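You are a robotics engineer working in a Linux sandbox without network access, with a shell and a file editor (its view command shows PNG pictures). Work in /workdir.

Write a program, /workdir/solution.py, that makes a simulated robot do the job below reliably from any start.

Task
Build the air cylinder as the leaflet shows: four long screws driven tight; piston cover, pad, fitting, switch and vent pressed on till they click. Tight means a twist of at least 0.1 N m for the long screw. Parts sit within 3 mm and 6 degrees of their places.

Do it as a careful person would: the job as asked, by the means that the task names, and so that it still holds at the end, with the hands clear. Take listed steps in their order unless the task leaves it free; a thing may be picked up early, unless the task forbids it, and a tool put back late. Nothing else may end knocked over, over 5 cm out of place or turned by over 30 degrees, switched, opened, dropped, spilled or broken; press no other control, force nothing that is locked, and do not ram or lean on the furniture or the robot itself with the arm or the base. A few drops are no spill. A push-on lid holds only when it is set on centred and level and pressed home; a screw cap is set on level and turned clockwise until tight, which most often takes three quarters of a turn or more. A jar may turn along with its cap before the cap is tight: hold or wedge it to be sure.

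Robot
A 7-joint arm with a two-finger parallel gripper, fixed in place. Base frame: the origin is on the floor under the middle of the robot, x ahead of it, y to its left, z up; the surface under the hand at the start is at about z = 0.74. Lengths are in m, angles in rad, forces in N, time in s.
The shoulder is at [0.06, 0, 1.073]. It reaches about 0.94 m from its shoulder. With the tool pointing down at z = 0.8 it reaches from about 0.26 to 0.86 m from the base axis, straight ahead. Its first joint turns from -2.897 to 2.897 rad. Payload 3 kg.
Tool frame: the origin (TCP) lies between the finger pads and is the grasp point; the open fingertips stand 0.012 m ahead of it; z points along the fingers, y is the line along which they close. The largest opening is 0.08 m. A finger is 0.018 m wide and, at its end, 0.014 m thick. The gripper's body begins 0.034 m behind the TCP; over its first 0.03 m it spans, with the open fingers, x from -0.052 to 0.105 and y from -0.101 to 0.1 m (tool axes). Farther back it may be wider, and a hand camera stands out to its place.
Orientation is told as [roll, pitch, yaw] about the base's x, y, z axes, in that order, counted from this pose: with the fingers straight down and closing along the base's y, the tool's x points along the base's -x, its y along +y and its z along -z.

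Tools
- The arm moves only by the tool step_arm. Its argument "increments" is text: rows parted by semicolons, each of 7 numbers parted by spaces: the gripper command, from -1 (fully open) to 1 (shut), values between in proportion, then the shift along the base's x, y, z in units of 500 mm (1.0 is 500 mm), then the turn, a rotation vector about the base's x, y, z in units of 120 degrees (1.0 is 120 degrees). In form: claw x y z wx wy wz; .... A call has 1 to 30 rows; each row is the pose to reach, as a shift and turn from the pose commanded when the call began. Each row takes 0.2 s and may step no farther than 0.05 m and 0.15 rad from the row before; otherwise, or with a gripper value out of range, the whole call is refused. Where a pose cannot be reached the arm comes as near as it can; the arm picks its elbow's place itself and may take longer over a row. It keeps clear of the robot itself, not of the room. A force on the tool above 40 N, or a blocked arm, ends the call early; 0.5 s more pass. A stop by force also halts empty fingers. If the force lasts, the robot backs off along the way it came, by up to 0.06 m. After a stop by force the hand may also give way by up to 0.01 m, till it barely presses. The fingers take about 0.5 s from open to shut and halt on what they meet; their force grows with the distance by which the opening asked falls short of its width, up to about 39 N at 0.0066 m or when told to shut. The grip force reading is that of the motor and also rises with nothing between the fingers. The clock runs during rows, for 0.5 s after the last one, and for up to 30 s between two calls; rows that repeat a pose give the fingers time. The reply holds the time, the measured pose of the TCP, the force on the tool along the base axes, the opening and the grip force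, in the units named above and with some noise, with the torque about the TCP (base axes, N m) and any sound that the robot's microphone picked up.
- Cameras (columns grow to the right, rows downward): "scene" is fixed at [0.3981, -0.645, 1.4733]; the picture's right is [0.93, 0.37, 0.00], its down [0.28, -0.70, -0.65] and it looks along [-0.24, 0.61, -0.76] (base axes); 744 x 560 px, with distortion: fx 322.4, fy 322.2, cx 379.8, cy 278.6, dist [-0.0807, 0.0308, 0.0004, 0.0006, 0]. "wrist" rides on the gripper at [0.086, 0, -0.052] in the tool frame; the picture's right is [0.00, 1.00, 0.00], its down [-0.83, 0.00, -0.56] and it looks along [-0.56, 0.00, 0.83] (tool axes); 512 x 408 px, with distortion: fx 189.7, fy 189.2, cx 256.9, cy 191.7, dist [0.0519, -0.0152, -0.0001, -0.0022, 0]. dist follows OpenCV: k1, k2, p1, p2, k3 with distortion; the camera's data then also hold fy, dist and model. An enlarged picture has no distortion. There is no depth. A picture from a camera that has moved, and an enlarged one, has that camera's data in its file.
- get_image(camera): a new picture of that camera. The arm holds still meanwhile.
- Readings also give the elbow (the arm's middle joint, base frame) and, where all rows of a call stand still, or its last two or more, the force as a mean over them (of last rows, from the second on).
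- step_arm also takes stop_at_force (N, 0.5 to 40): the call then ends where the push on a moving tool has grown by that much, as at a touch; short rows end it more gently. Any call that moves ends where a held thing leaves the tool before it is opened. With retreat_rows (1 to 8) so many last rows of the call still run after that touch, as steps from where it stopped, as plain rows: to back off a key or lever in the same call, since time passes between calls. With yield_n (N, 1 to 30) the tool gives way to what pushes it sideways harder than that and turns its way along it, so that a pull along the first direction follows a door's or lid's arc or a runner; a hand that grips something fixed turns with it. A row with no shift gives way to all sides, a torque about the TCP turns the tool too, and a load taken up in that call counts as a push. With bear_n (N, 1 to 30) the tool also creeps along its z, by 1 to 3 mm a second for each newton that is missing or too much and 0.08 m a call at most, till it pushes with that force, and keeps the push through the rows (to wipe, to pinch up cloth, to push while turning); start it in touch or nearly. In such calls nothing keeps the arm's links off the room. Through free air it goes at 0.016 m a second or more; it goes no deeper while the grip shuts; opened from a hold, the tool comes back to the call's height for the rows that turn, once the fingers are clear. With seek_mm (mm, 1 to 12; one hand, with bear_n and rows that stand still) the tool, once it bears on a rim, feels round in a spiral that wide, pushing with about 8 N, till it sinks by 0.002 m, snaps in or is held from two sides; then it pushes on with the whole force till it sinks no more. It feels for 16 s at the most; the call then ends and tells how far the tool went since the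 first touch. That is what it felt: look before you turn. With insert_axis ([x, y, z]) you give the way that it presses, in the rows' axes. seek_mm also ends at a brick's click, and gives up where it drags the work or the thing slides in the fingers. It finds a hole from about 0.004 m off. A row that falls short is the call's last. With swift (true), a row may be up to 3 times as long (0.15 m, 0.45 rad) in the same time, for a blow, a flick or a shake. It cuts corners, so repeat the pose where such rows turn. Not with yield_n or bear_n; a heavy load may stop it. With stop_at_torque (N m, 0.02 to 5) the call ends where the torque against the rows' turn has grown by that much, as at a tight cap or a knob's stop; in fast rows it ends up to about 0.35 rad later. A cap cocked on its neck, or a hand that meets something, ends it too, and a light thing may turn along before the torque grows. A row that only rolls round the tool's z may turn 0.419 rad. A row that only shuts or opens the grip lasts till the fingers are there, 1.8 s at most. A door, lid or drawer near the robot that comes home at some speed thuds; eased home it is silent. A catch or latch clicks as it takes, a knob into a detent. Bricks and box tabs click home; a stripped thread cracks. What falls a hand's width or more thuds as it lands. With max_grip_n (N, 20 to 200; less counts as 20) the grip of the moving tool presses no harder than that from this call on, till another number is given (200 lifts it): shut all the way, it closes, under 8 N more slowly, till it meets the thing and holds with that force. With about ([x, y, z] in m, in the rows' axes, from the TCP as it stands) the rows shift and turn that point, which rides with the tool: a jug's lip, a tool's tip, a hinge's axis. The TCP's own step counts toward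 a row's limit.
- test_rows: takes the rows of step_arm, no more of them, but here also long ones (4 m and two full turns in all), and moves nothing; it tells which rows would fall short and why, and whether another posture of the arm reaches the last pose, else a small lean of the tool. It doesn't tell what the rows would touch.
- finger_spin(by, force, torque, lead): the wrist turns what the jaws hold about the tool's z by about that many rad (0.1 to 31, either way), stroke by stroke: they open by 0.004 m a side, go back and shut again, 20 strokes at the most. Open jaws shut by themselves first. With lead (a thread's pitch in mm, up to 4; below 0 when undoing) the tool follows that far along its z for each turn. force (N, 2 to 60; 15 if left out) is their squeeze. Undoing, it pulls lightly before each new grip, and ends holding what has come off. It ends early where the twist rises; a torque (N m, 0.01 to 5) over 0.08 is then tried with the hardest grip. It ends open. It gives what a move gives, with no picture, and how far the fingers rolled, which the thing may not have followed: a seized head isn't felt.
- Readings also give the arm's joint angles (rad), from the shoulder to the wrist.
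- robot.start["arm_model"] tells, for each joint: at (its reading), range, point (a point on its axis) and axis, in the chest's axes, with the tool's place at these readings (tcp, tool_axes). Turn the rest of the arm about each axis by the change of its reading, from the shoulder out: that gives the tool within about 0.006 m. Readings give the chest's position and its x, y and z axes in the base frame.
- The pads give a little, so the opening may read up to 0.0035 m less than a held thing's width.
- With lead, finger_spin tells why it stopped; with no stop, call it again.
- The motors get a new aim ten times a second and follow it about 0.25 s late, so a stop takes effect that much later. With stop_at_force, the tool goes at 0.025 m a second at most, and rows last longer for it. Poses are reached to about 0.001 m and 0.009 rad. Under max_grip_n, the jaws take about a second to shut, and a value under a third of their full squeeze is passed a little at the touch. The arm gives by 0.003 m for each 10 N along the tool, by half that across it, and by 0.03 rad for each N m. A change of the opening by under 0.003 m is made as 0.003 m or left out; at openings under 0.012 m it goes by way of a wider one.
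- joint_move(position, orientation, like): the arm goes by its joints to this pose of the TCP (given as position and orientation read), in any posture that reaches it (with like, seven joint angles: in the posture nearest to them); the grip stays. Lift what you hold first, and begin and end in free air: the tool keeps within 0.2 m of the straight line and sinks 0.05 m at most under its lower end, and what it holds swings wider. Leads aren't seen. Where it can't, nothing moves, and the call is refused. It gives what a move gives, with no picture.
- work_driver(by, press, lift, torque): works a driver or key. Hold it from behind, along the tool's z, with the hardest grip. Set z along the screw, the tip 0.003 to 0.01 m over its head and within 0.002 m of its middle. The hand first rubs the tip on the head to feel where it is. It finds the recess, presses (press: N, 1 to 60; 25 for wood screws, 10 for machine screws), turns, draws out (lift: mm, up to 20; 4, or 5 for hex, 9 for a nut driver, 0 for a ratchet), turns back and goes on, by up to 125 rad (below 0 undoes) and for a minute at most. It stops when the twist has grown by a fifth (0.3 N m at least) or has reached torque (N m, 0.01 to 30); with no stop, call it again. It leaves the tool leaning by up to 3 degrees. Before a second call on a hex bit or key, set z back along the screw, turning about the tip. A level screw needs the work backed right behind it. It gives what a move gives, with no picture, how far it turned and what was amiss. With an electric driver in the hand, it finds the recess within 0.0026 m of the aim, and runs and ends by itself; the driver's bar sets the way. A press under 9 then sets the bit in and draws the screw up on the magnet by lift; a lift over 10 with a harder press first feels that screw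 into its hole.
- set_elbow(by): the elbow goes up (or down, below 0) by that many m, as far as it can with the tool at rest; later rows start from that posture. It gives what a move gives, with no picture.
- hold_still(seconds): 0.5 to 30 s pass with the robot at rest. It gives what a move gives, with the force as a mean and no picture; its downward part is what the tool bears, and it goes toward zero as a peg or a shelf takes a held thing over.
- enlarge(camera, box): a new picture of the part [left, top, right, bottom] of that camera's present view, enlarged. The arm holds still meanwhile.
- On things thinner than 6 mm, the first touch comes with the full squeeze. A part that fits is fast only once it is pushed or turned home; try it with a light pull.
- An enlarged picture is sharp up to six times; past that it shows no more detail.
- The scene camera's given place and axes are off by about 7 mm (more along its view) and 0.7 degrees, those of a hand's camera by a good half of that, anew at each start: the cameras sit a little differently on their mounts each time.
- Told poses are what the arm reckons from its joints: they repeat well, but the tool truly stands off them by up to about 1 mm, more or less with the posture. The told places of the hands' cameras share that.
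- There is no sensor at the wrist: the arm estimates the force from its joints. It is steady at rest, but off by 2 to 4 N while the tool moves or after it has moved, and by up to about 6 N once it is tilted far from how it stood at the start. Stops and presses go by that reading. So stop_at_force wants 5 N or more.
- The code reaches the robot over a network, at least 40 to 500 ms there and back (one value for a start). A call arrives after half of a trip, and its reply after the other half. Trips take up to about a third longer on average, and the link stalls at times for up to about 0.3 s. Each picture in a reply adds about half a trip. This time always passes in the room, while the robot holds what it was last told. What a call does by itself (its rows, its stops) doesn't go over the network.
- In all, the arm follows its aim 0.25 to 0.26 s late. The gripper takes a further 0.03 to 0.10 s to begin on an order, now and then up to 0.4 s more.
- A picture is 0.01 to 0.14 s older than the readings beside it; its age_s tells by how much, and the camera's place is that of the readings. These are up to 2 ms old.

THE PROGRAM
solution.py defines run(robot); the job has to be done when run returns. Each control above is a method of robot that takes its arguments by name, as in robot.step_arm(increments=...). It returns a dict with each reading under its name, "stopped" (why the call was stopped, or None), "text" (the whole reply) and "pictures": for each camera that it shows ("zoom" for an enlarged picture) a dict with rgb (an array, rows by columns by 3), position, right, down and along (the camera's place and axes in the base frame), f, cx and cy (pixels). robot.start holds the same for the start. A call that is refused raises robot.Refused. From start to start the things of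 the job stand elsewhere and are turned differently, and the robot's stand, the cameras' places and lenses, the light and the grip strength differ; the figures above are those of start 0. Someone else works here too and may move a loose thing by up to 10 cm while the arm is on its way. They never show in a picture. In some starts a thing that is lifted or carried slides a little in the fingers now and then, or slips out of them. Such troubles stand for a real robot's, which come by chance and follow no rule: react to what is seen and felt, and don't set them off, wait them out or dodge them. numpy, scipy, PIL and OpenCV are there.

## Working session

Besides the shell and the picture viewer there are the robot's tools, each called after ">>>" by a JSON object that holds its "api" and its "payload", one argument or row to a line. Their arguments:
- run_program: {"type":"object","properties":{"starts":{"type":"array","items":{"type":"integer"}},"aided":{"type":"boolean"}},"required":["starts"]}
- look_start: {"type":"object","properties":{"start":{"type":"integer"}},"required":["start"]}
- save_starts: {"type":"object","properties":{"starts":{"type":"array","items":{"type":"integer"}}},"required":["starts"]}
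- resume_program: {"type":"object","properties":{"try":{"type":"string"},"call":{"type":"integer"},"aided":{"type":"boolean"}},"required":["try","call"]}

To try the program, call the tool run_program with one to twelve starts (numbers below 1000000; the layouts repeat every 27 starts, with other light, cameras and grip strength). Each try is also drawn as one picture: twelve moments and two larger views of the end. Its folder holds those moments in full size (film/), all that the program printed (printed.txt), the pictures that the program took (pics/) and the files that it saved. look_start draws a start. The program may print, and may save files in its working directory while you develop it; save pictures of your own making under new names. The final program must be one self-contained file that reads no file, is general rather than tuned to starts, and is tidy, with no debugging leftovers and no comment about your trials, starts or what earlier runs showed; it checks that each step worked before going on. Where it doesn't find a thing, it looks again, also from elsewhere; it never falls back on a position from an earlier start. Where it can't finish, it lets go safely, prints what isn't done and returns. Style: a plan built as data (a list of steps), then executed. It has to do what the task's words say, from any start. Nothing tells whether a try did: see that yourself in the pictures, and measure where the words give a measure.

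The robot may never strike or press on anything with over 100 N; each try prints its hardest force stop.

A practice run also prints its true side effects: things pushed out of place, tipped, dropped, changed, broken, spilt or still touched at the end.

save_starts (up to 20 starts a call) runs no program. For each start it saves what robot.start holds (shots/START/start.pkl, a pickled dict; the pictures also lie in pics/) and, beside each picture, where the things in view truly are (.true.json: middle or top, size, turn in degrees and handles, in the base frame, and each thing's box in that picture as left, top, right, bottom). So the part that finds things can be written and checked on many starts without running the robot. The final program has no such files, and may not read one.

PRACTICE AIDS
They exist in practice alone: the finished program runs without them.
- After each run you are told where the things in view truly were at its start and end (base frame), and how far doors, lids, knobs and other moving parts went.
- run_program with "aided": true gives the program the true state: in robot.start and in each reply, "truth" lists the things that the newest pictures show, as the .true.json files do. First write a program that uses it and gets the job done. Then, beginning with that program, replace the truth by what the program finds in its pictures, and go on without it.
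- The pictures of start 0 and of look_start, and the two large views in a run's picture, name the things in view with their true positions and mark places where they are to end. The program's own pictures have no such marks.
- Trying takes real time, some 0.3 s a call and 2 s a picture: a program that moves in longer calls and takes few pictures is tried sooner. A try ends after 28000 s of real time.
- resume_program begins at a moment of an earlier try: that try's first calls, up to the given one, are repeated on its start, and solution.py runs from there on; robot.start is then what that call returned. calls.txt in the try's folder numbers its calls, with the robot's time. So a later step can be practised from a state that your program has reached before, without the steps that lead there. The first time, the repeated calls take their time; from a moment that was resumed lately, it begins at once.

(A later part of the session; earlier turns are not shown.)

```bash
cd /workdir/dev/src; cat 45_finding.py 50_arm.py
```

```text
# ---------------------------------------------------------------- finding things by their paints

@lru_cache
def probes(kind):
    """Points on a kind's skin, by paint, and points just off it, where its paints should not show."""
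    shape, rng = kind.shape, np.random.default_rng(0)
    gap, count = 6 * MM + 0.015 * shape.radius, int(120 + 2e4 * shape.radius ** 2)
    on = {str(paint): rng.permutation(shape.skin[shape.paints == paint])[:count] for paint in np.unique(shape.paints)}
    corners = np.vstack([shape.edges(shape.centre + way, 2 * MM)[0] for way in [*np.eye(3), *-np.eye(3)]])
    around = corners[rng.integers(len(corners), size=4000)] + gap * unit(rng.normal(size=(4000, 3)))
    return on, around[shape.distance(around) > 0.7 * gap][:count + 150]


def paint_score(on, around, weights=None):
    """High only where each paint shows on the thing and none of them around it."""
    return np.sqrt(np.exp(np.average(np.log(np.array(on) + 0.03), 0, weights)) * np.maximum(1 - around, 0))


class PaintTest:
    """Tells how well the colours in some views bear out poses near that of a thing."""

    def __init__(self, thing, views, screens):
        on, around = probes(thing.kind)
        self.groups = [([paint], []) for paint in on] + [(list(on), [])]
        for view in views:
            eye, near = view.camera[:3, 3], in_line(screens, thing, view)
            for (_, group), points in zip(self.groups, [*on.values(), around]):
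                far = apply(thing.pose, points)
                if points is around:
                    far = eye + (far - eye) * (eye[2] - BENCH_Z) / np.maximum(eye[2] - far[:, 2:], 0.02)
                seen = ~thing.hides(far, eye) & view.shows(far, near)
                if seen.any():
                    group.append((view, points[seen]))

    def scores(self, poses):
        means = []
        for paints, group in self.groups:
            total, count = np.zeros(len(poses)), 8
            for view, points in group:
                seen = inverse(view.camera) @ np.array(poses)
                pixels = view.project(points @ seen[:, :3, :3].transpose(0, 2, 1) + seen[:, None, :3, 3])
                weight = sample(view.clear, pixels)
                total += (weight * np.max([sample(view.likeness(paint), pixels) for paint in paints], 0)).sum(1)
                count = count + 0.7 * weight.sum(1) + 0.3 * len(points)
            means.append(total / count)
        weights = [min(20, 0.1 + sum(len(points) for _, points in group)) for _, group in self.groups[:-1]]
        return paint_score(means[:-1], means[-1], weights)


def slide_to_fit(thing, views, screens):
    """The thing slid and turned on the bench till its paints fit best."""
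    rng, radius = np.random.default_rng(0), thing.kind.shape.radius
    scale = 2 * MM + 0.12 * radius
    while scale > 0.7 * MM:
        moves = rng.normal(size=(120, 6)) * scale * np.array([1, 1, 0, 0, 0, 1 / radius])
        poses = [thing.pose] + [nudged(thing.pose, move, thing.centre) for move in moves]
        thing = Thing(thing.kind, poses[PaintTest(thing, views, screens).scores(poses).argmax()])
        scale *= 0.65
    return thing


class Sweep:
    """The paints in some views, laid on level grids about a pose on the bench."""
    CELL, LEVEL = 2.5 * MM, 6 * MM

    def __init__(self, views, middle, reach, known=(), fallen=()):
        self.views, self.known, self.fallen, self.layers = [view.beside(known) for view in views], known, fallen, {}
        self.count = np.ceil(2 * np.array(reach) / self.CELL).astype(int)
        self.corner = middle @ pose([-reach[0], -reach[1], 0])

    def homography(self, view, level):
        """From the cells of a grid to the pixels of a view."""
        t = inverse(view.camera) @ shifted(self.corner, UP * level * self.LEVEL)
        lens = np.array([[view.f, 0, view.centre[0]], [0, view.f, view.centre[1]], [0, 0, 1]])
        return lens @ (t[:3, [0, 1, 3]] * [self.CELL, self.CELL, 1])

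    def layer(self, paint, level):
        """The mean likeness to a paint over the views; for paint None, how many views there are."""
        if (paint, level) not in self.layers:
            total = 0
            for k, view in enumerate(self.views):
                image = view.clear * (view.likeness(paint) if paint else 1)
                total = total + cv2.warpPerspective(image * self.backdrops[k] if paint in DULL_PAINTS else image,
                                                    self.homography(view, level), tuple(self.count),
                                                    flags=cv2.INTER_LINEAR | cv2.WARP_INVERSE_MAP)
            self.layers[paint, level] = (total + 0.01) / (self.layer(None, level) + 0.1) if paint else total
        return self.layers[paint, level]

    @cached_property
    def backdrops(self):
        """For each view: 0 where it looks past the bench, else 1."""
        return [cv2.warpPerspective(self.bench, self.homography(view, 0), tuple(view.size),
                                    borderMode=cv2.BORDER_REPLICATE) for view in self.views]

    @cached_property
    def bare(self):
        """The contours of the stretches of bare bench."""
        blue = cv2.morphologyEx((self.layer("bench", 0) > 0.4).astype(np.uint8), cv2.MORPH_OPEN, np.ones((5, 5)))
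        contours = cv2.findContours(blue, cv2.RETR_EXTERNAL, cv2.CHAIN_APPROX_SIMPLE)[0]
        return [contour for contour in contours if cv2.contourArea(contour) > 0.002 / self.CELL ** 2]

    @cached_property
    def bench(self):
        """1 on the grid within the bench's outline, except under the leaflet; else 0."""
        within = np.zeros(self.count[::-1], np.uint8)
        if self.bare:
            cv2.fillConvexPoly(within, cv2.convexHull(np.vstack(self.bare)), 1)
        for thing in self.known:
            if thing.kind is LEAFLET:
                within[self.footprint(thing.skin) > 0] = 0
        return within

    def footprint(self, points):
        """1 on the grid within the outline of some points, else 0."""
        cells = (apply(inverse(self.corner), points)[:, :2] / self.CELL).astype(np.int32)
        return cv2.fillConvexPoly(np.zeros(self.count[::-1], np.uint8), cv2.convexHull(cells), 1)

    def outline(self):
        """The corners of the bench's largest bare stretch, in the base frame."""
        cells = cv2.convexHull(max(self.bare, key=cv2.contourArea))[:, 0]
        return apply(self.corner, np.c_[cells, np.zeros(len(cells))] * self.CELL)

    def on_bench(self, point):
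        column, row = np.clip(apply(inverse(self.corner), point)[:2] / self.CELL, 0, self.count - 1).astype(int)
        return cv2.dilate(self.bench, np.ones((5, 5)))[row, column] > 0

    def mean_over(self, paints, points, stride):
        """For each place on the grid: the paints' mean likeness at points that are counted from it."""
        nx, ny = self.count
        total = np.zeros((ny, nx), np.float32)[::stride, ::stride].copy()
        for x, y, level in np.round(points / [self.CELL, self.CELL, self.LEVEL]).astype(int):
            for paint in paints:
                part = self.layer(paint, level)[max(y, y % stride)::stride, max(x, x % stride)::stride]
                room = total[max(0, -(y // stride)):, max(0, -(x // stride)):]
                rows, columns = np.minimum(part.shape, room.shape)
                room[:rows, :columns] += part[:rows, :columns]
        return total / max(len(points), 1)

    def ledges(self):
        """The level tops of the known things, each as its height above the bench and its cells on the grid."""
        for thing in self.known:
            for block in thing.kind.shape.solids:
                if isinstance(block, Block) and thing.upright and block.half[:2].min() > 0.022:
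                    corners = apply(thing.pose, block.centre + block.half * list(product((-1, 1), (-1, 1), [1])))
                    cells = self.footprint(corners)
                    if cells.any():
                        yield corners[:, 2].mean() - BENCH_Z, cells

    def guesses(self, kind):
        """The places where a thing of a kind may be, by its paints alone; the likeliest first."""
        on, around = probes(kind)
        rests, floors, peaks = list(kind.rests), [(0.0, self.bench)], []
        if kind in self.fallen:
            rests += kind.tumbles
            floors += self.ledges()
        for rest, (floor, cells) in product(rests, floors):
            rest = shifted(rest, UP * floor - flat(apply(rest, kind.shape.centre)))
            ground = apply(rest, around)
            ground = ground[(ground[:, 2] > floor) & ~Thing(kind, rest).hides(ground - UP, UP * 9)]
            groups = [([paint], apply(rest, points[:60 // len(on)])) for paint, points in on.items()]
            groups.append((list(on), ground[:30]))
            extent = np.linalg.norm(apply(rest, kind.shape.skin)[:, :2], axis=1).max()
            stride = max(1, round(extent / 12 / self.CELL))
            margin = 1 + 2 * int(max(0, extent - 0.1) / self.CELL)
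            within = cv2.erode(cells, np.ones((margin, margin)))[::stride, ::stride]
            folds = kind.folds if abs(rest[2, 2]) > 0.9 else 1
            for yaw in np.arange(0, 2 * np.pi / folds, np.clip(8 * MM / extent, 0.1, 0.3)) if folds else [0]:
                spin = pose(rot=turn(UP * yaw))
                means = [self.mean_over(paints, apply(spin, points), stride) for paints, points in groups]
                score = paint_score(means[:-1], means[-1]) * within
                tops = (score >= cv2.dilate(score, np.ones((7, 7)))) & (score > 0.35)
                peaks += [(score[row, column], np.array([column, row, 0]) * stride * self.CELL, spin @ rest)
                          for row, column in np.argwhere(tops)]
        peaks.sort(key=lambda peak: -peak[0])
        return (Thing(kind, self.corner @ shifted(rest, place)) for _, place, rest in peaks[:1500])

    def spots(self, kinds, count):
        """Where on the bench the paints of the kinds show most, apart from the known things."""
        paints = {paint for kind in kinds for paint in probes(kind)[0]}
        showing = np.max([self.layer(paint, 1) for paint in paints], 0) * cv2.erode(self.bench, np.ones((7, 7)))
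        showing = cv2.GaussianBlur(showing, (0, 0), 2.5)
        for _ in range(count):
            _, most, _, cell = cv2.minMaxLoc(showing)
            if most > 0.2:
                yield apply(self.corner, np.r_[cell, 0] * self.CELL)
            cv2.circle(showing, cell, int(0.07 / self.CELL), 0, -1)


def alike(a, b):
    """Whether two poses of a thing lie so near that fitting leads from one to the other."""
    across, _, along = (a.pose[:3, :3] * b.pose[:3, :3]).sum(0)
    return (length(a.centre - b.centre) < 6 * MM + 0.5 * a.kind.shape.radius
            and (abs(along) if a.kind.flips else along) > 0.8 and [1, across, abs(across)][a.kind.folds] > 0.8)


def clash(a, b):
    """Whether two things would take up the same room."""
    if length(a.centre - b.centre) > a.kind.shape.radius + b.kind.shape.radius:
        return False
    a, b = sorted([a, b], key=lambda thing: thing.kind.shape.radius)
    return (b.distance(a.skin[::3]) < 0).mean() > (0.5 if b.kind is SCREW_RACK and a.kind is SCREW else 0.3)


def fillings(rack):
    """The things that belong to a piece of furniture, for each way round that it may stand."""
    return [[Thing(kind, rack.pose @ spin @ place) for kind, place in FURNITURE.get(rack.kind, [])]
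            for spin in spins_of(rack.kind.folds)]


def resting_spread(kind, shift):
    return [shift, shift, kind.rise, kind.lean, kind.lean, min(0.15, 1.5 * shift / kind.shape.radius)]


def verified(thing, views, spread, screens):
    """A thing measured in some views, though not sunk into the bench, with a score for how well
    edges and paints bear it out: (score, thing)."""
    thing, support = measure(thing, views, spread, screens)
    score = support * PaintTest(thing, views, screens).scores([thing.pose])[0]
    return score, Thing(thing.kind, shifted(thing.pose, UP * max(0.0, BENCH_Z - thing.skin[:, 2].min())))


def hole_score(thing, views, screens):
    """How much the views speak for a thing's pose, by how dark they show the holes that face them."""
    score = 0.0
    for view, (x, y, z, radius) in product(views, thing.kind.holes):
        rings = [apply(thing.pose, circle(r, z, (x, y))) for r in (radius / 2, radius + 2.5)]
        sight = view.camera[:3, 3] - rings[0][0]
        if (abs(unit(sight) @ thing.pose[:3, 2]) > 0.6 and radius * MM * view.f > 3 * length(sight)
                and view.shows(np.vstack(rings), [thing, *screens]).mean() > 0.8):
            mouth, face = (np.median(sample(view.tones[..., 1], view.pixels(points)[None])) for points in rings)
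            score += np.clip(face - mouth, 0, 0.4) - 0.2
    return score


def recognised(thing, views, spread, screens):
    """A loose thing verified, and turned over or round if that suits its holes better: (score, thing)."""
    best = verified(thing, views, spread, screens)
    middle, most = thing.kind.shape.solids[0].centre, max(hole_score(best[1], views, screens), 0)
    for axis in (UP, EX, EY) if thing.kind.holes else ():
        twin = Thing(thing.kind, thing.pose @ nudged(pose(), np.r_[0, 0, 0, np.pi * axis], middle))
        finding = verified(twin, views, spread, screens)
        darkness = hole_score(finding[1], views, screens)
        if darkness > most + 0.12:
            best, most = finding, darkness
    return best


def findings(kind, sweep, count=3):
    """The likeliest places of things of a kind beside the known ones, each as (score, thing)."""
    guesses, known, count = [], sweep.known, count + len(kind.tumbles) * (kind in sweep.fallen)
    racked = [thing for rack in known for filling in fillings(rack) for thing in filling if thing.kind is kind]
    for guess in [*racked, *sweep.guesses(kind)]:
        if not any(alike(guess, other) for other in guesses) and not any(clash(guess, other) for other in known):
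            guesses.append(guess)
            if len(guesses) == 3 * count + len(racked):
                break
    slid = []
    for guess in guesses:
        views = [view for view in sweep.views if view.shows(guess.skin[::7]).mean() > 0.15]
        guess = slide_to_fit(guess, views, known)
        if views and sweep.on_bench(guess.centre):
            slid.append((PaintTest(guess, views, known).scores([guess.pose])[0], guess, views))
    found = []
    for _, guess, views in sorted(slid, key=lambda entry: -entry[0])[:count]:
        score, thing = recognised(guess, views, resting_spread(kind, 2.5 * MM), known)
        found.append((score * (0.9 if thing.tumbled else 1), thing))
    return sorted(found, key=lambda finding: -finding[0])


def identify(kinds, views, middle, reach, known, fallen, least):
    """The things of the listed kinds that the views show beside the known ones, within a reach
    of a pose. Where two kinds fit the same spot, the better fit takes it."""
    wanted, found = list(kinds), []
    for _ in range(2):
        sweep = Sweep(views, middle, reach, known + found, fallen)
        options = [finding for kind in dict.fromkeys(wanted)
                   for finding in findings(kind, sweep, 2 + wanted.count(kind))]
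        for score, thing in sorted(options, key=lambda option: -option[0]):
            if score > least and thing.kind in wanted and not any(clash(thing, other) for other in known + found):
                wanted.remove(thing.kind)
                found.append(thing)
                NOTE("  found", thing.kind.name, score=score, at=thing.centre / MM)
    return found


def contents(rack, views):
    """The things that belong to a piece of furniture, the way round that fits the views."""
    return max(fillings(rack),
               key=lambda things: sum(PaintTest(thing, views, [rack]).scores([thing.pose])[0] for thing in things))


# ---------------------------------------------------------------- the arm

class Chain:
    """The arm's kinematics."""

    def __init__(self, start):
        model = start["arm_model"]
        chest = pose(start["chest position"], np.array(start["chest axes"]).T)
        self.at = np.array(model["at"])
        self.low, self.high = np.array(model["range"]).T + [[0.04], [-0.04]]
        self.low[3] = 0.5
        self.points = apply(chest, model["point"])
        self.axes = unit(np.array(model["axis"]) @ chest[:3, :3].T)
        self.tool = chest @ pose(model["tcp"], Rotation.from_matrix(np.array(model["tool_axes"]).T).as_matrix())
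        self.shoulder = self.points[0]

    def forward(self, q):
        """The tool's pose, and each joint's point and axis."""
        rot, shift = np.eye(3), np.zeros(3)
        points, axes = np.empty((7, 3)), np.empty((7, 3))
        for k in range(7):
            points[k], axes[k] = rot @ self.points[k] + shift, rot @ self.axes[k]
            rot = rot @ turn(self.axes[k] * (q[k] - self.at[k]))
            shift = points[k] - rot @ self.points[k]
        return pose(shift, rot) @ self.tool, points, axes

    def balls(self, q):
        """Balls that hold the wrist and the forearm: their centres and radii."""
        _, points, axes = self.forward(q)
        wrist, fore, side, motor = points[4], axes[4], axes[5], points[6] - 0.107 * axes[6]
        balls = [(motor, 0.052), (motor - 0.04 * axes[6], 0.052), ((motor + wrist) / 2, 0.055), (wrist, 0.062),
                 (wrist + 0.07 * side, 0.062), (wrist + 0.08 * side - 0.08 * fore, 0.05),
                 (wrist + 0.06 * side - 0.16 * fore, 0.05), (wrist - 0.25 * fore, 0.075), (points[3], 0.1)]
        return np.array([centre for centre, _ in balls]), np.array([radius for _, radius in balls])

    def strain(self, q):
        """How awkward a posture is: joints near their ends, the elbow or wrist swung out."""
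        share = (2 * q - self.low - self.high) / (self.high - self.low)
        return (share ** 8).sum(-1) + 0.15 * q[..., 2] ** 2 + 0.03 * q[..., 4] ** 2

    def solve(self, goal, q, relax=False):
        """The posture near q with the tool at goal, or None. With relax it eases the strain, too."""
        q = np.array(q, float)
        for k in range(50):
            tool, points, axes = self.forward(q)
            error = np.r_[goal[:3, 3] - tool[:3, 3], 0.3 * rotvec_of(goal[:3, :3] @ tool[:3, :3].T)]
            easing = relax and k < 25
            if length(error) < 2e-4 and not easing:
                return q
            jacobian = np.hstack([np.cross(axes, tool[:3, 3] - points), 0.3 * axes]).T
            pull = -0.3 * (self.strain(q + 1e-4 * np.eye(7)) - self.strain(q)) / 1e-4 if easing else np.zeros(7)
            for _ in range(2):
                step = pull + jacobian.T @ np.linalg.solve(jacobian @ jacobian.T + 1e-4 * np.eye(6),
                                                           error - jacobian @ pull)
                stuck = ((q <= self.low) & (step < 0)) | ((q >= self.high) & (step > 0))
                if not stuck.any():
                    break
                jacobian[:, stuck], pull[stuck] = 0, 0
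            q = np.clip(q + step / max(1, np.abs(step).max() / 0.4), self.low, self.high)
        return None

    def may_reach(self, goal):
        return length(goal[:3, 3] - 0.21 * goal[:3, 2] - self.shoulder) < 0.81

    def postures(self, goal):
        """Postures with the tool at goal, the easiest first."""
        if not self.may_reach(goal):
            return []
        found = []
        for roll in (0.0,) if goal[2, 2] < -0.9 else (0.0, -1.4, 1.4):
            seed = np.array([heading(goal[:3, 3] - 0.2 * goal[:3, 2] - self.shoulder), 0.3, 0, 1.9, roll, 1.0, 0])
            tool = self.forward(seed)[0]
            across = tool[:3, :3].T @ turn_between(goal[:3, 2], tool[:3, 2]) @ goal[:3, 0]
            middle = (self.low[6] + self.high[6]) / 2
            seed[6] = np.clip(middle + wrap(heading(across) - middle), self.low[6], self.high[6])
            q = self.solve(goal, seed, relax=True)
            if q is not None and all(length(q - other) > 0.3 for other in found):
                found.append(q)
        return sorted(found, key=self.strain)


class Arm:
    """Moves the tool and keeps the latest readings."""

    def __init__(self, robot):
        self.robot = robot
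        self.chain = Chain(robot.start)
        self.claw = -1.0
        self.offset = np.zeros(3)
        self.sounds = ""            # what the microphone has picked up since this was last emptied
        self.read(robot.start)

    def read(self, reply):
        rot = Rotation.from_euler("xyz", reply["orientation"]).as_matrix() @ TOOL_DOWN
        self.tool = pose(reply["position"] - self.offset, rot)
        self.joints = np.array(reply["joint angles"])
        self.opening = reply["gripper_width"]
        self.force, self.twist = np.array(reply["ft_force"]), reply["moment"][2]
        self.stopped = reply.get("stopped")
        self.sounds += f" {reply.get('heard', '')}"

    def rows(self, steps, **options):
        """One call of step_arm; the steps are shifts and turns from the pose at its start."""
        scaled = np.array(steps) / np.repeat([0.5, 120 * DEG], 3)
        text = "; ".join(" ".join(f"{value:.6f}" for value in [self.claw, *row]) for row in scaled)
        self.read(self.robot.step_arm(increments=text, **options))

    def move(self, *goals, speed=0.23, **options):
        """Goes straight from goal to goal, at one speed or one for each. Returns whether it got there."""
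        path = [self.tool]
        for goal, pace in zip(goals, np.broadcast_to(speed, len(goals))):
            start = path[-1]
            count = max(length(goal[:3, 3] - start[:3, 3]) / (0.2 * pace),
                        length(rotvec_of(goal[:3, :3] @ start[:3, :3].T)) / 0.13)
            path += [blend(start, goal, share) for share in np.linspace(0, 1, int(count + 1.98))[1:]]
        for first in range(1, len(path), 30):
            self.rows([np.r_[t[:3, 3] - self.tool[:3, 3], rotvec_of(t[:3, :3] @ self.tool[:3, :3].T)]
                       for t in path[first:first + 30]], **options)
            if self.stopped:
                return False
        return True

    def swing(self, goal, joints):
        """Goes to a pose by the joints or, if the robot refuses that, by rows along the same way."""
        angles = Rotation.from_matrix(goal[:3, :3] @ TOOL_DOWN).as_euler("xyz")
        try:
            self.read(self.robot.joint_move(position=goal[:3, 3].tolist(), orientation=angles.tolist(),
                                            like=joints.tolist()))
        except self.robot.Refused:
            self.move(*[self.chain.forward(q)[0] for q in np.linspace(self.joints, joints, 6)[1:]])
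        return not self.stopped

    def aim_fingers(self, opening):
        """Sets the opening that the fingers take with the next move."""
        self.claw = 1 - 2 * min(opening, WIDE_OPEN) / WIDE_OPEN

    def fingers(self, opening):
        self.aim_fingers(opening)
        self.rows([np.zeros(6)])

    def bear_down(self, force, **options):
        """Creeps straight down till the tool pushes with a force, and keeps that up for a while."""
        self.rows([np.zeros(6)] * 8, bear_n=force, insert_axis=[0, 0, -1], **options)


def told_pose(picture):
    axes = np.stack([picture["right"], picture["down"], picture["along"]], 1)
    return pose(picture["position"], Rotation.from_matrix(axes).as_matrix())


class Camera:
    """The wrist camera."""
    PITCH = 34.16 * DEG
    AXES = turn(-EY * PITCH) @ turn(UP * np.pi / 2)

    def __init__(self, arm):
        self.arm = arm
        self.lens = arm.robot.start["pictures"]["wrist"]
        self.told_mount = pose(apply(inverse(arm.tool), self.lens["position"]), self.AXES)
        self.error = pose()         # where the camera truly is, seen from where it is told to be
        self.bench = None
        self.pairs = []             # readings of the tool, each with the camera's told pose

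    @property
    def mount(self):
        return self.told_mount @ self.error

    def box(self, points):
        """The part of the picture that holds the points."""
        lens = self.lens
        size = np.array(lens["rgb"].shape[1::-1])
        seen = apply(inverse(self.arm.tool @ self.mount), points)
        rays = np.clip(seen[:, :2] / np.maximum(seen[:, 2:], 1e-3), -1.3, 1.3)
        matrix = np.array([[lens["f"], 0, lens["cx"]], [0, lens.get("fy", lens["f"]), lens["cy"]], [0, 0, 1]])
        pixels = cv2.projectPoints(np.c_[rays, np.ones(len(rays))], np.zeros(3), np.zeros(3), matrix,
                                   np.array(lens.get("dist", np.zeros(5)), float))[0][:, 0]
        low, high = np.clip([pixels.min(0), pixels.max(0)], 0, size)
        half = size / 2 * np.clip(((high - low) / size).max(), 1 / 6, 1)
        middle = np.clip((low + high) / 2, half, size - half)
        return [int(round(value)) for value in [*(middle - half), *(middle + half)]]

    def look(self, points, margin=10 * MM):
        """An enlarged view of the points and a margin about them."""
        points = np.vstack([np.atleast_2d(points) + margin * way for way in [*np.eye(3), *-np.eye(3)]])
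        picture = self.arm.robot.enlarge(camera="wrist", box=self.box(points))["pictures"]["zoom"]
        told = told_pose(picture)
        self.pairs.append((self.arm.tool, told))
        if self.bench is None:
            self.bench = bench_colour(picture["rgb"])
        return View(picture, told @ self.error, told @ inverse(self.told_mount), self.arm.opening, self.bench)

    def facing(self, place, target, yaw):
        """The tool's pose at which the camera stands at a place and sees the target clear of the fingers."""
        rot = turn_between(-UP, target - place) @ tool_axes(yaw, self.PITCH - 14 * DEG)
        return pose(place - rot @ self.mount[:3, 3], rot)

    def calibrate(self, sightings):
        """Finds how the camera truly sits from several (view, fixture as measured in it). Returns the fixture."""
        points = FIXTURE.shape.skin[::40]
        first = sightings[0][1]

        def misfit(x):
            error, fixture = nudged(pose(), x[:6]), nudged(first.pose, x[6:])
            gaps = [view.project(apply(inverse(view.camera @ error) @ fixture, points))
                    - view.pixels(apply(seen.pose, points)) for view, seen in sightings]
            level = np.r_[(fixture[2, 3] - BENCH_Z) / MM, fixture[:2, 2] / 0.002]
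            return np.r_[np.ravel(gaps) * 2 / len(points) ** 0.5, x[:3] / (6 * MM), x[3:6] / 0.008, level]

        x = least_squares(misfit, np.zeros(12), x_scale=MM).x
        self.error = nudged(pose(), x[:6])
        self.match_readings()
        return Thing(FIXTURE, nudged(first.pose, x[6:]))

    def match_readings(self):
        """Tells the camera's place on the tool from the level offset that the tool's readings have."""
        rows = np.vstack([np.c_[told[:3, :3] @ self.AXES.T, -np.eye(3)[:, :2]] for _, told in self.pairs])
        x = np.linalg.lstsq(rows, np.ravel([told[:3, 3] - tool[:3, 3] for tool, told in self.pairs]), rcond=None)[0]
        self.told_mount, self.arm.offset = pose(x[:3], self.AXES), np.r_[x[3:], 0]
        self.arm.tool = shifted(self.arm.tool, -self.arm.offset)
```

```bash
cd /workdir/dev/src; cat 60_room.py 70_survey.py
```

```text
# ---------------------------------------------------------------- keeping clear

@lru_cache
def hand_boxes(opening_mm):
    """The hand's boxes in the tool's frame: centres, half sizes, and which of them are fingers."""
    fingers = fingers_shape(opening_mm).solids
    boxes = [*fingers, *PALM.solids, *WRIST.solids]
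    return (np.array([box.centre for box in boxes]), np.array([box.half for box in boxes]),
            np.arange(len(boxes)) < len(fingers))


def hand_lowest(tool, opening):
    """The height of the lowest corner of each of the hand's boxes."""
    centres, halves, _ = hand_boxes(round(opening / MM))
    return apply(tool, centres)[:, 2] - halves @ np.abs(tool[2, :3])


def lift_needed(tool, opening, points, margin):
    """How far above a pose the hand has to stop, as it comes straight down, to keep a margin from the
    points (its body keeps 2 mm more) and to clear the bench. Zero if it gets there."""
    centres, halves, is_finger = hand_boxes(round(opening / MM))
    lift = max(0.0, (BENCH_Z + np.where(is_finger, 1, 5) * MM - hand_lowest(tool, opening)).max() - 1e-6)
    halves = halves + margin + 2 * MM * ~is_finger[:, None]
    middles, spans = apply(tool, centres), halves @ np.abs(tool[:3, :3].T)
    x, y, z = points[points[:, 2] > (middles - spans)[:, 2].min()].T
    box, point = np.nonzero((z > (middles - spans)[:, 2:]) & (np.abs(x - middles[:, :1]) < spans[:, :1])
                            & (np.abs(y - middles[:, 1:2]) < spans[:, 1:2]))
    local = (np.stack([x[point], y[point], z[point]], 1) - middles[box]) @ tool[:3, :3]
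    enter, leave = box_crossing(local, -tool[2, :3], halves[box])
    return leave[leave > enter].max(initial=lift)


def tops(points, cell=3 * MM):
    """Of the points that stand one above the other, the highest."""
    points = points[np.argsort(-points[:, 2])]
    return points[np.unique(np.round(points[:, :2] / cell) @ [1, 10000], return_index=True)[1]]


def obstacles(things, *without):
    return tops(np.vstack([np.empty((0, 3))] + [thing.skin for thing in things if thing not in without]))


def arm_room(chain, joints, points):
    """How far the wrist and the forearm stay from the bench and the points."""
    centres, radii = chain.balls(joints)
    room = (centres[:, 2] - radii).min() - BENCH_Z
    gaps = points[points[:, 2] > BENCH_Z + room - 0.05, None] - centres
    gaps[..., 2] = np.minimum(gaps[..., 2], 0)
    return (np.linalg.norm(gaps, axis=-1) - radii).min(initial=room)


def around(points, place, radius):
    return points[np.linalg.norm(points[:, :2] - place[:2], axis=1) < radius]


class Pilot:
    """Takes the hand, and what it holds, from place to place above the things on the bench."""
    CRUISE = 0.2

    def __init__(self, arm, things):
        self.arm, self.chain, self.things = arm, arm.chain, things
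        self.load = None            # the held thing, with its pose in the tool's frame
        self.grip = None            # how that is held

    def load_skin(self, tool):
        return apply(tool, self.load.skin[::5]) if self.load else np.empty((0, 3))

    def height(self, tool):
        """How far above the bench the hand and its load are."""
        return min(hand_lowest(tool, self.arm.opening).min(), self.load_skin(tool)[:, 2].min(initial=9)) - BENCH_Z

    def raised(self, tool, height):
        return shifted(tool, UP * max(0.0, height - self.height(tool)))

    def lifted(self, joints, height, reach=1.0):
        """A posture with the hand raised to a height and drawn in to a reach, if the arm can do that."""
        tool = self.chain.forward(joints)[0]
        out = flat(tool[:3, 3] - self.chain.shoulder)
        higher = self.chain.solve(self.raised(shifted(tool, unit(out) * min(0.0, reach - length(out))), height), joints)
        return joints if higher is None else higher

    def swing_is_clear(self, start, end, points):
        floor = min(self.CRUISE, *(self.height(self.chain.forward(joints)[0]) for joints in (start, end))) - 0.03
        points = points[points[:, 2] > BENCH_Z + floor - 0.03]
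        for joints in np.linspace(start, end, int(np.abs(end - start).max() / 0.04) + 2):
            tool = self.chain.forward(joints)[0]
            load, near = self.load_skin(tool), around(points, tool[:3, 3], 0.3)
            if (self.height(tool) < floor or arm_room(self.chain, joints, points) < 0.02
                    or lift_needed(tool, self.arm.opening, near, 0.015) > 0
                    or (len(load) and len(near) and cKDTree(load).query(near)[0].min() < 0.02)):
                return False
        return True

    def legs(self, start, end):
        """The swing between two postures, cut into legs that keep near a straight line."""
        path = np.array([self.chain.forward(joints)[0][:3, 3] for joints in np.linspace(start, end, 9)])
        if (np.linalg.norm(path - np.linspace(path[0], path[-1], 9), axis=1).max() < 0.15
                and path[:, 2].min() > min(path[0, 2], path[-1, 2]) - 0.035):
            return [end]
        return self.legs(start, (start + end) / 2) + self.legs((start + end) / 2, end)

    def route(self, joints, points):
        """The lowest clear way to above a posture, direct or else nearer to the shoulder:
        the pose to rise to, and the postures to swing through."""
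        for detour in (False, True):
            start, end = self.arm.joints, joints
            for height in np.arange(2, 20) * self.CRUISE / 8:
                start, end = self.lifted(start, height), self.lifted(end, height)
                stops = [start, *[self.lifted(stop, height, 0.6) for stop in (start, end) if detour], end]
                swings = list(zip(stops, stops[1:]))
                if height >= self.CRUISE and all(self.swing_is_clear(*swing, points) for swing in swings):
                    return self.chain.forward(start)[0], [leg for swing in swings for leg in self.legs(*swing)]
        raise Trouble("there is no clear way for the arm")

    def holds(self):
        return self.arm.opening / MM > 0.3 * self.grip.width + 0.7 * self.grip.closed

    def require_load(self):
        if self.load and not self.holds():
            kind, self.load = self.load.kind, None
            raise Lost(kind)

    def require(self, arrived):
        self.require_load()
        if not arrived:
            raise Trouble(f"the arm was stopped on its way ({self.arm.stopped})")

    def travel(self, goal, joints):
        """Up, across and straight down to a pose; slowly where the hand passes close by something."""
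        arm, points = self.arm, obstacles(self.things)
        apart = inverse(goal) @ at_height(arm.tool, goal[2, 3])
        if length(apart[:3, 3]) > 12 * MM or length(rotvec_of(apart[:3, :3])) > 8 * DEG:
            there = self.chain.solve(goal, joints)
            top, legs = self.route(joints if there is None else there, points)
            self.require(top[2, 3] < arm.tool[2, 3] + 3 * MM or arm.move(top))
            for leg in legs:
                self.require(arm.swing(self.chain.forward(leg)[0], leg))
            if arm.tool[2, 3] < goal[2, 3] + 3 * MM:
                return
        level = max(arm.tool[2, 3], goal[2, 3])
        tight = goal[2, 3] + lift_needed(goal, arm.opening, around(points, goal[:3, 3], 0.2), 10 * MM)
        self.require(arm.move(at_height(arm.tool, level), at_height(goal, level), at_height(goal, min(tight, level)),
                              goal, speed=[0.1, 0.1, 0.23, 0.05]))
# ---------------------------------------------------------------- surveying the bench

class Surveyor:
    """Keeps the list of things on the bench in step with what the camera shows."""
    LEAST_SCORE = 0.13              # below this a thing isn't where it was
    FAIR_SCORE = 0.22               # enough for a thing that is found in a close view
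    SURE_SCORE = 0.32

    def __init__(self, pilot, camera):
        self.pilot, self.camera, self.things = pilot, camera, pilot.things
        self.fixture = None
        self.built = []             # the fixture and what has been put on it
        self.fallen = set()         # the kinds of which a thing may have fallen over
        self.outline = None         # of the bench

    def loose(self, *kinds):
        """The things that can be taken: those of some kinds, or else all."""
        return [thing for thing in self.things
                if (thing.kind in kinds if kinds else thing.kind.grips) and thing not in self.built]

    def inside(self, spots):
        """How far spots lie within the bench's outline."""
        return np.array([cv2.pointPolygonTest(self.outline, tuple(spot[:2]), True) for spot in spots])

    def others(self, thing):
        return [other for other in self.things if other is not thing]

    def look_from(self, place, points, yaw):
        """A view of the points from a place, or from as near to it as the arm gets."""
        chain, target = self.pilot.chain, np.mean(points, 0)
        home = flat(chain.shoulder) + 0.48 * unit(flat(place - chain.shoulder)) + UP * place[2]
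        for share in np.linspace(0, 1, 6):
            tool = self.camera.facing(place + share * (home - place), target, yaw)
            postures = chain.postures(tool)
            if postures and chain.strain(postures[0]) < 1.5:
                self.pilot.travel(tool, postures[0])
                return self.camera.look(points)
        raise Trouble("the camera cannot get there")

    def find_fixture(self):
        """Looks down from above, and goes on toward the side where more of the bench shows."""
        shoulder = self.pilot.chain.shoulder
        yaw = heading(self.pilot.arm.tool[:3, 3] - shoulder)
        for stride in (0.6, 0.5, 0.4, 0.35, 0.3, 0.25):
            middle = pose(flat(shoulder) + UP * BENCH_Z, turn(UP * yaw)) @ pose([0.55, 0, 0])
            corners = apply(middle, [[x, y, 0] for x in (-0.24, 0.24) for y in (-0.36, 0.36)])
            view = self.look_from(apply(middle, [-0.02, 0, 0.52]), corners, yaw)
            sweep = Sweep([view], middle, (0.42, 0.5))
            for score, thing in findings(FIXTURE, sweep)[:1]:
                if score > 0.3 and view.shows(thing.skin).mean() > 0.6:
                    return thing
            right, left = np.array_split(sweep.layer("bench", 0), 2)
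            yaw += stride if left.sum() > right.sum() else -stride
        raise Trouble("the fixture is not to be seen")

    def whole_bench(self):
        """The middle of the stretch to be searched, and its reach to either side."""
        return self.fixture.pose @ pose([0, 0.05, 0]), (0.72, 0.36)

    def overviews(self, height=0.5, depth=0.0):
        """Views of the whole bench, from a row of places above it."""
        frame = self.fixture.pose
        views, row = [], np.linspace(-0.48, 0.48, 6)
        for k, x in enumerate(row if apply(inverse(frame), self.pilot.arm.tool[:3, 3])[0] < 0 else row[::-1]):
            corners = apply(frame, [[0.85 * x + dx, y, 0] for dx in (-0.3, 0.3) for y in (-0.22, 0.36)])
            place = apply(frame, [x, depth + (0.06 if k % 2 else -0.08), height])
            views.append(self.look_from(place, corners, heading(frame[:3, 1])))
        return views

    def calibrate(self):
        """Finds the fixture and, from several sides of it, how the camera sits. Returns overviews."""
        self.fixture = self.find_fixture()
        centre, corners = self.fixture.centre, self.fixture.skin[::20]
        out = unit(flat(centre - self.pilot.chain.shoulder))
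        close = [self.look_from(centre + UP * 0.31 - out * back, corners, heading(out) + yaw)
                 for back, yaw in [(0.0, 100 * DEG), (0.16, 10 * DEG), (0.02, -80 * DEG)]]
        wide = self.overviews()
        sightings = []
        for view in close + wide:
            if view.shows(self.fixture.skin).mean() > 0.9:
                seen, support = measure(self.fixture, [view], [8 * MM, 8 * MM, 5 * MM, 0.01, 0.01, 0.02])
                sightings += [(view, seen)] if support > 0.4 else []
        if len(sightings) < 3:
            raise Trouble("the fixture is not seen well enough to calibrate the camera")
        self.fixture = self.camera.calibrate(sightings)
        for view in wide:
            view.camera = view.camera @ self.camera.error
        return wide

    def closer_views(self, spot, reach, height):
        """Two views of the bench about a spot, from its left and its right."""
        out = unit(flat(spot - self.pilot.chain.shoulder))
        frame = pose(flat(spot) + UP * BENCH_Z, turn(UP * heading(out)))
        corners = apply(frame, [[x, y, 0] for x in (-reach, reach) for y in (-reach, reach)])
        return [self.look_from(apply(frame, [0, side * 0.25 * height, height]), corners, heading(out))
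                for side in (-1, 1)]

    def leads(self, missing, sweep):
        """Spots for a closer look while kinds are missing: where they fit best, then where their paints show."""
        for kind in dict.fromkeys(missing):
            fits = findings(kind, sweep)[:1] if kind in missing else []
            yield from (flat(thing.centre) + UP * BENCH_Z for score, thing in fits if score > self.LEAST_SCORE)
        yield from sweep.spots(missing, 3 + len(missing))

    def pick_out(self, kinds, views, middle, reach):
        """Adds the things of the listed kinds that the views show, with a closer look where
        they leave doubt. Returns the kinds that are still missing."""
        missing = list(kinds)

        def add(found):
            for thing in found:
                missing.remove(thing.kind)
                self.things.append(thing)
                self.things.extend(contents(thing, views) if thing.kind in FURNITURE else [])

        add(identify(missing, views, middle, reach, self.things, self.fallen, self.SURE_SCORE))
        for spot in self.leads(missing, Sweep(views, middle, reach, self.things, self.fallen)) if missing else []:
            close = self.closer_views(spot, 0.13, 0.34)
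            add(identify(missing, close, pose(spot), (0.17, 0.17), self.things, self.fallen, self.FAIR_SCORE))
            if not missing:
                break
        return missing

    def search_bench(self, kinds, views=None):
        """Searches the whole bench, from new places each time. Returns the kinds that are still missing."""
        for height, depth in [(0.5, 0.0), (0.44, 0.14), (0.44, -0.08)]:
            if kinds:
                views = views or self.overviews(height, depth)
                kinds = self.pick_out(kinds, views, *self.whole_bench())
                views = None
        return kinds

    def search_near(self, kinds, spot):
        spot = flat(spot) + UP * BENCH_Z
        self.pick_out(kinds, self.closer_views(spot, 0.2, 0.42), pose(spot), (0.25, 0.25))

    def survey(self):
        views = self.overviews() if self.built else self.calibrate()
        self.things[:], self.built = [self.fixture], [self.fixture]
        self.outline = Sweep(views, *self.whole_bench()).outline()[:, :2].astype(np.float32)
        missing = self.search_bench(list(FURNITURE), views)
        if missing:
            raise Trouble(f"the {missing[0].name} is not to be seen")
        self.search_bench(LOOSE, views)

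    def find_again(self, thing, views, spread):
        """A thing as the views show it, with its score: where it was or, if that fits clearly better, nearby."""
        others = self.others(thing)
        score, seen = recognised(thing, views, spread, others)
        if score < 0.28:
            sweep = Sweep(views, pose(flat(thing.centre) + UP * BENCH_Z), (0.16, 0.16), others, self.fallen)
            for finding in findings(thing.kind, sweep, 2)[:1]:
                NOTE("  nearby", thing.kind.name, here=score, there=finding[0], shift=(finding[1].centre - thing.centre) / MM)
                if finding[0] > max(self.FAIR_SCORE, score + 0.08):
                    return finding
        return score, seen

    def confirm(self, things, views, spread):
        """Measures things anew in some views, and searches for those that aren't there any more."""
        gone = []
        for thing in things:
            score, seen = self.find_again(thing, views, spread)
            NOTE("  confirm", thing.kind.name, score=score, shift=(seen.centre - thing.centre) / MM, view=views[-1] if len(views) > 1 or score < 0.15 else None, things=[seen])
            if score > self.LEAST_SCORE:
                thing.pose = seen.pose
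            else:
                gone.append(thing)
        for thing in gone:
            self.things.remove(thing)
        if gone:
            self.search_near([thing.kind for thing in gone], gone[0].centre)
        for thing in gone:
            for found in self.loose(thing.kind):
                if length(found.centre - thing.centre) < 5 * MM:
                    thing.pose, self.things[self.things.index(found)] = found.pose, thing

    def pinpoint(self, thing, earlier, close):
        """Measures a thing in a close view and, if it has not moved since, in an earlier one."""
        spread = np.maximum(resting_spread(thing.kind, 1.5 * MM), MM)
        stayed = verified(thing, [close], spread, self.others(thing))[0] > self.LEAST_SCORE
        self.confirm([thing], [earlier, close] if stayed else [close], spread)

    def revisit(self, thing):
        """Takes a closer look at a thing and at the loose ones about it, and gives it up if it stays doubtful."""
        near = [other for other in self.loose() if other.distance(thing.centre) < 0.08]
        views, spread = self.closer_views(thing.centre, 0.16, 0.36), [3 * MM, 3 * MM, MM, 0.03, 0.03, 0.06]
        self.confirm(near, views, spread)
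        if thing in self.things and verified(thing, views, spread, self.others(thing))[0] < self.SURE_SCORE:
            self.things.remove(thing)

    def review(self, view):
        """Brings the loose things that a view shows well up to date."""
        shown = [thing for thing in self.loose() if view.shows(
            thing.skin[thing.skin[:, 2] > thing.centre[2]], in_line(self.others(thing), thing, view)).mean() > 0.7]
        self.confirm(shown, [view], [2 * MM, 2 * MM, 0.3 * MM, 0.01, 0.01, 0.03])
```

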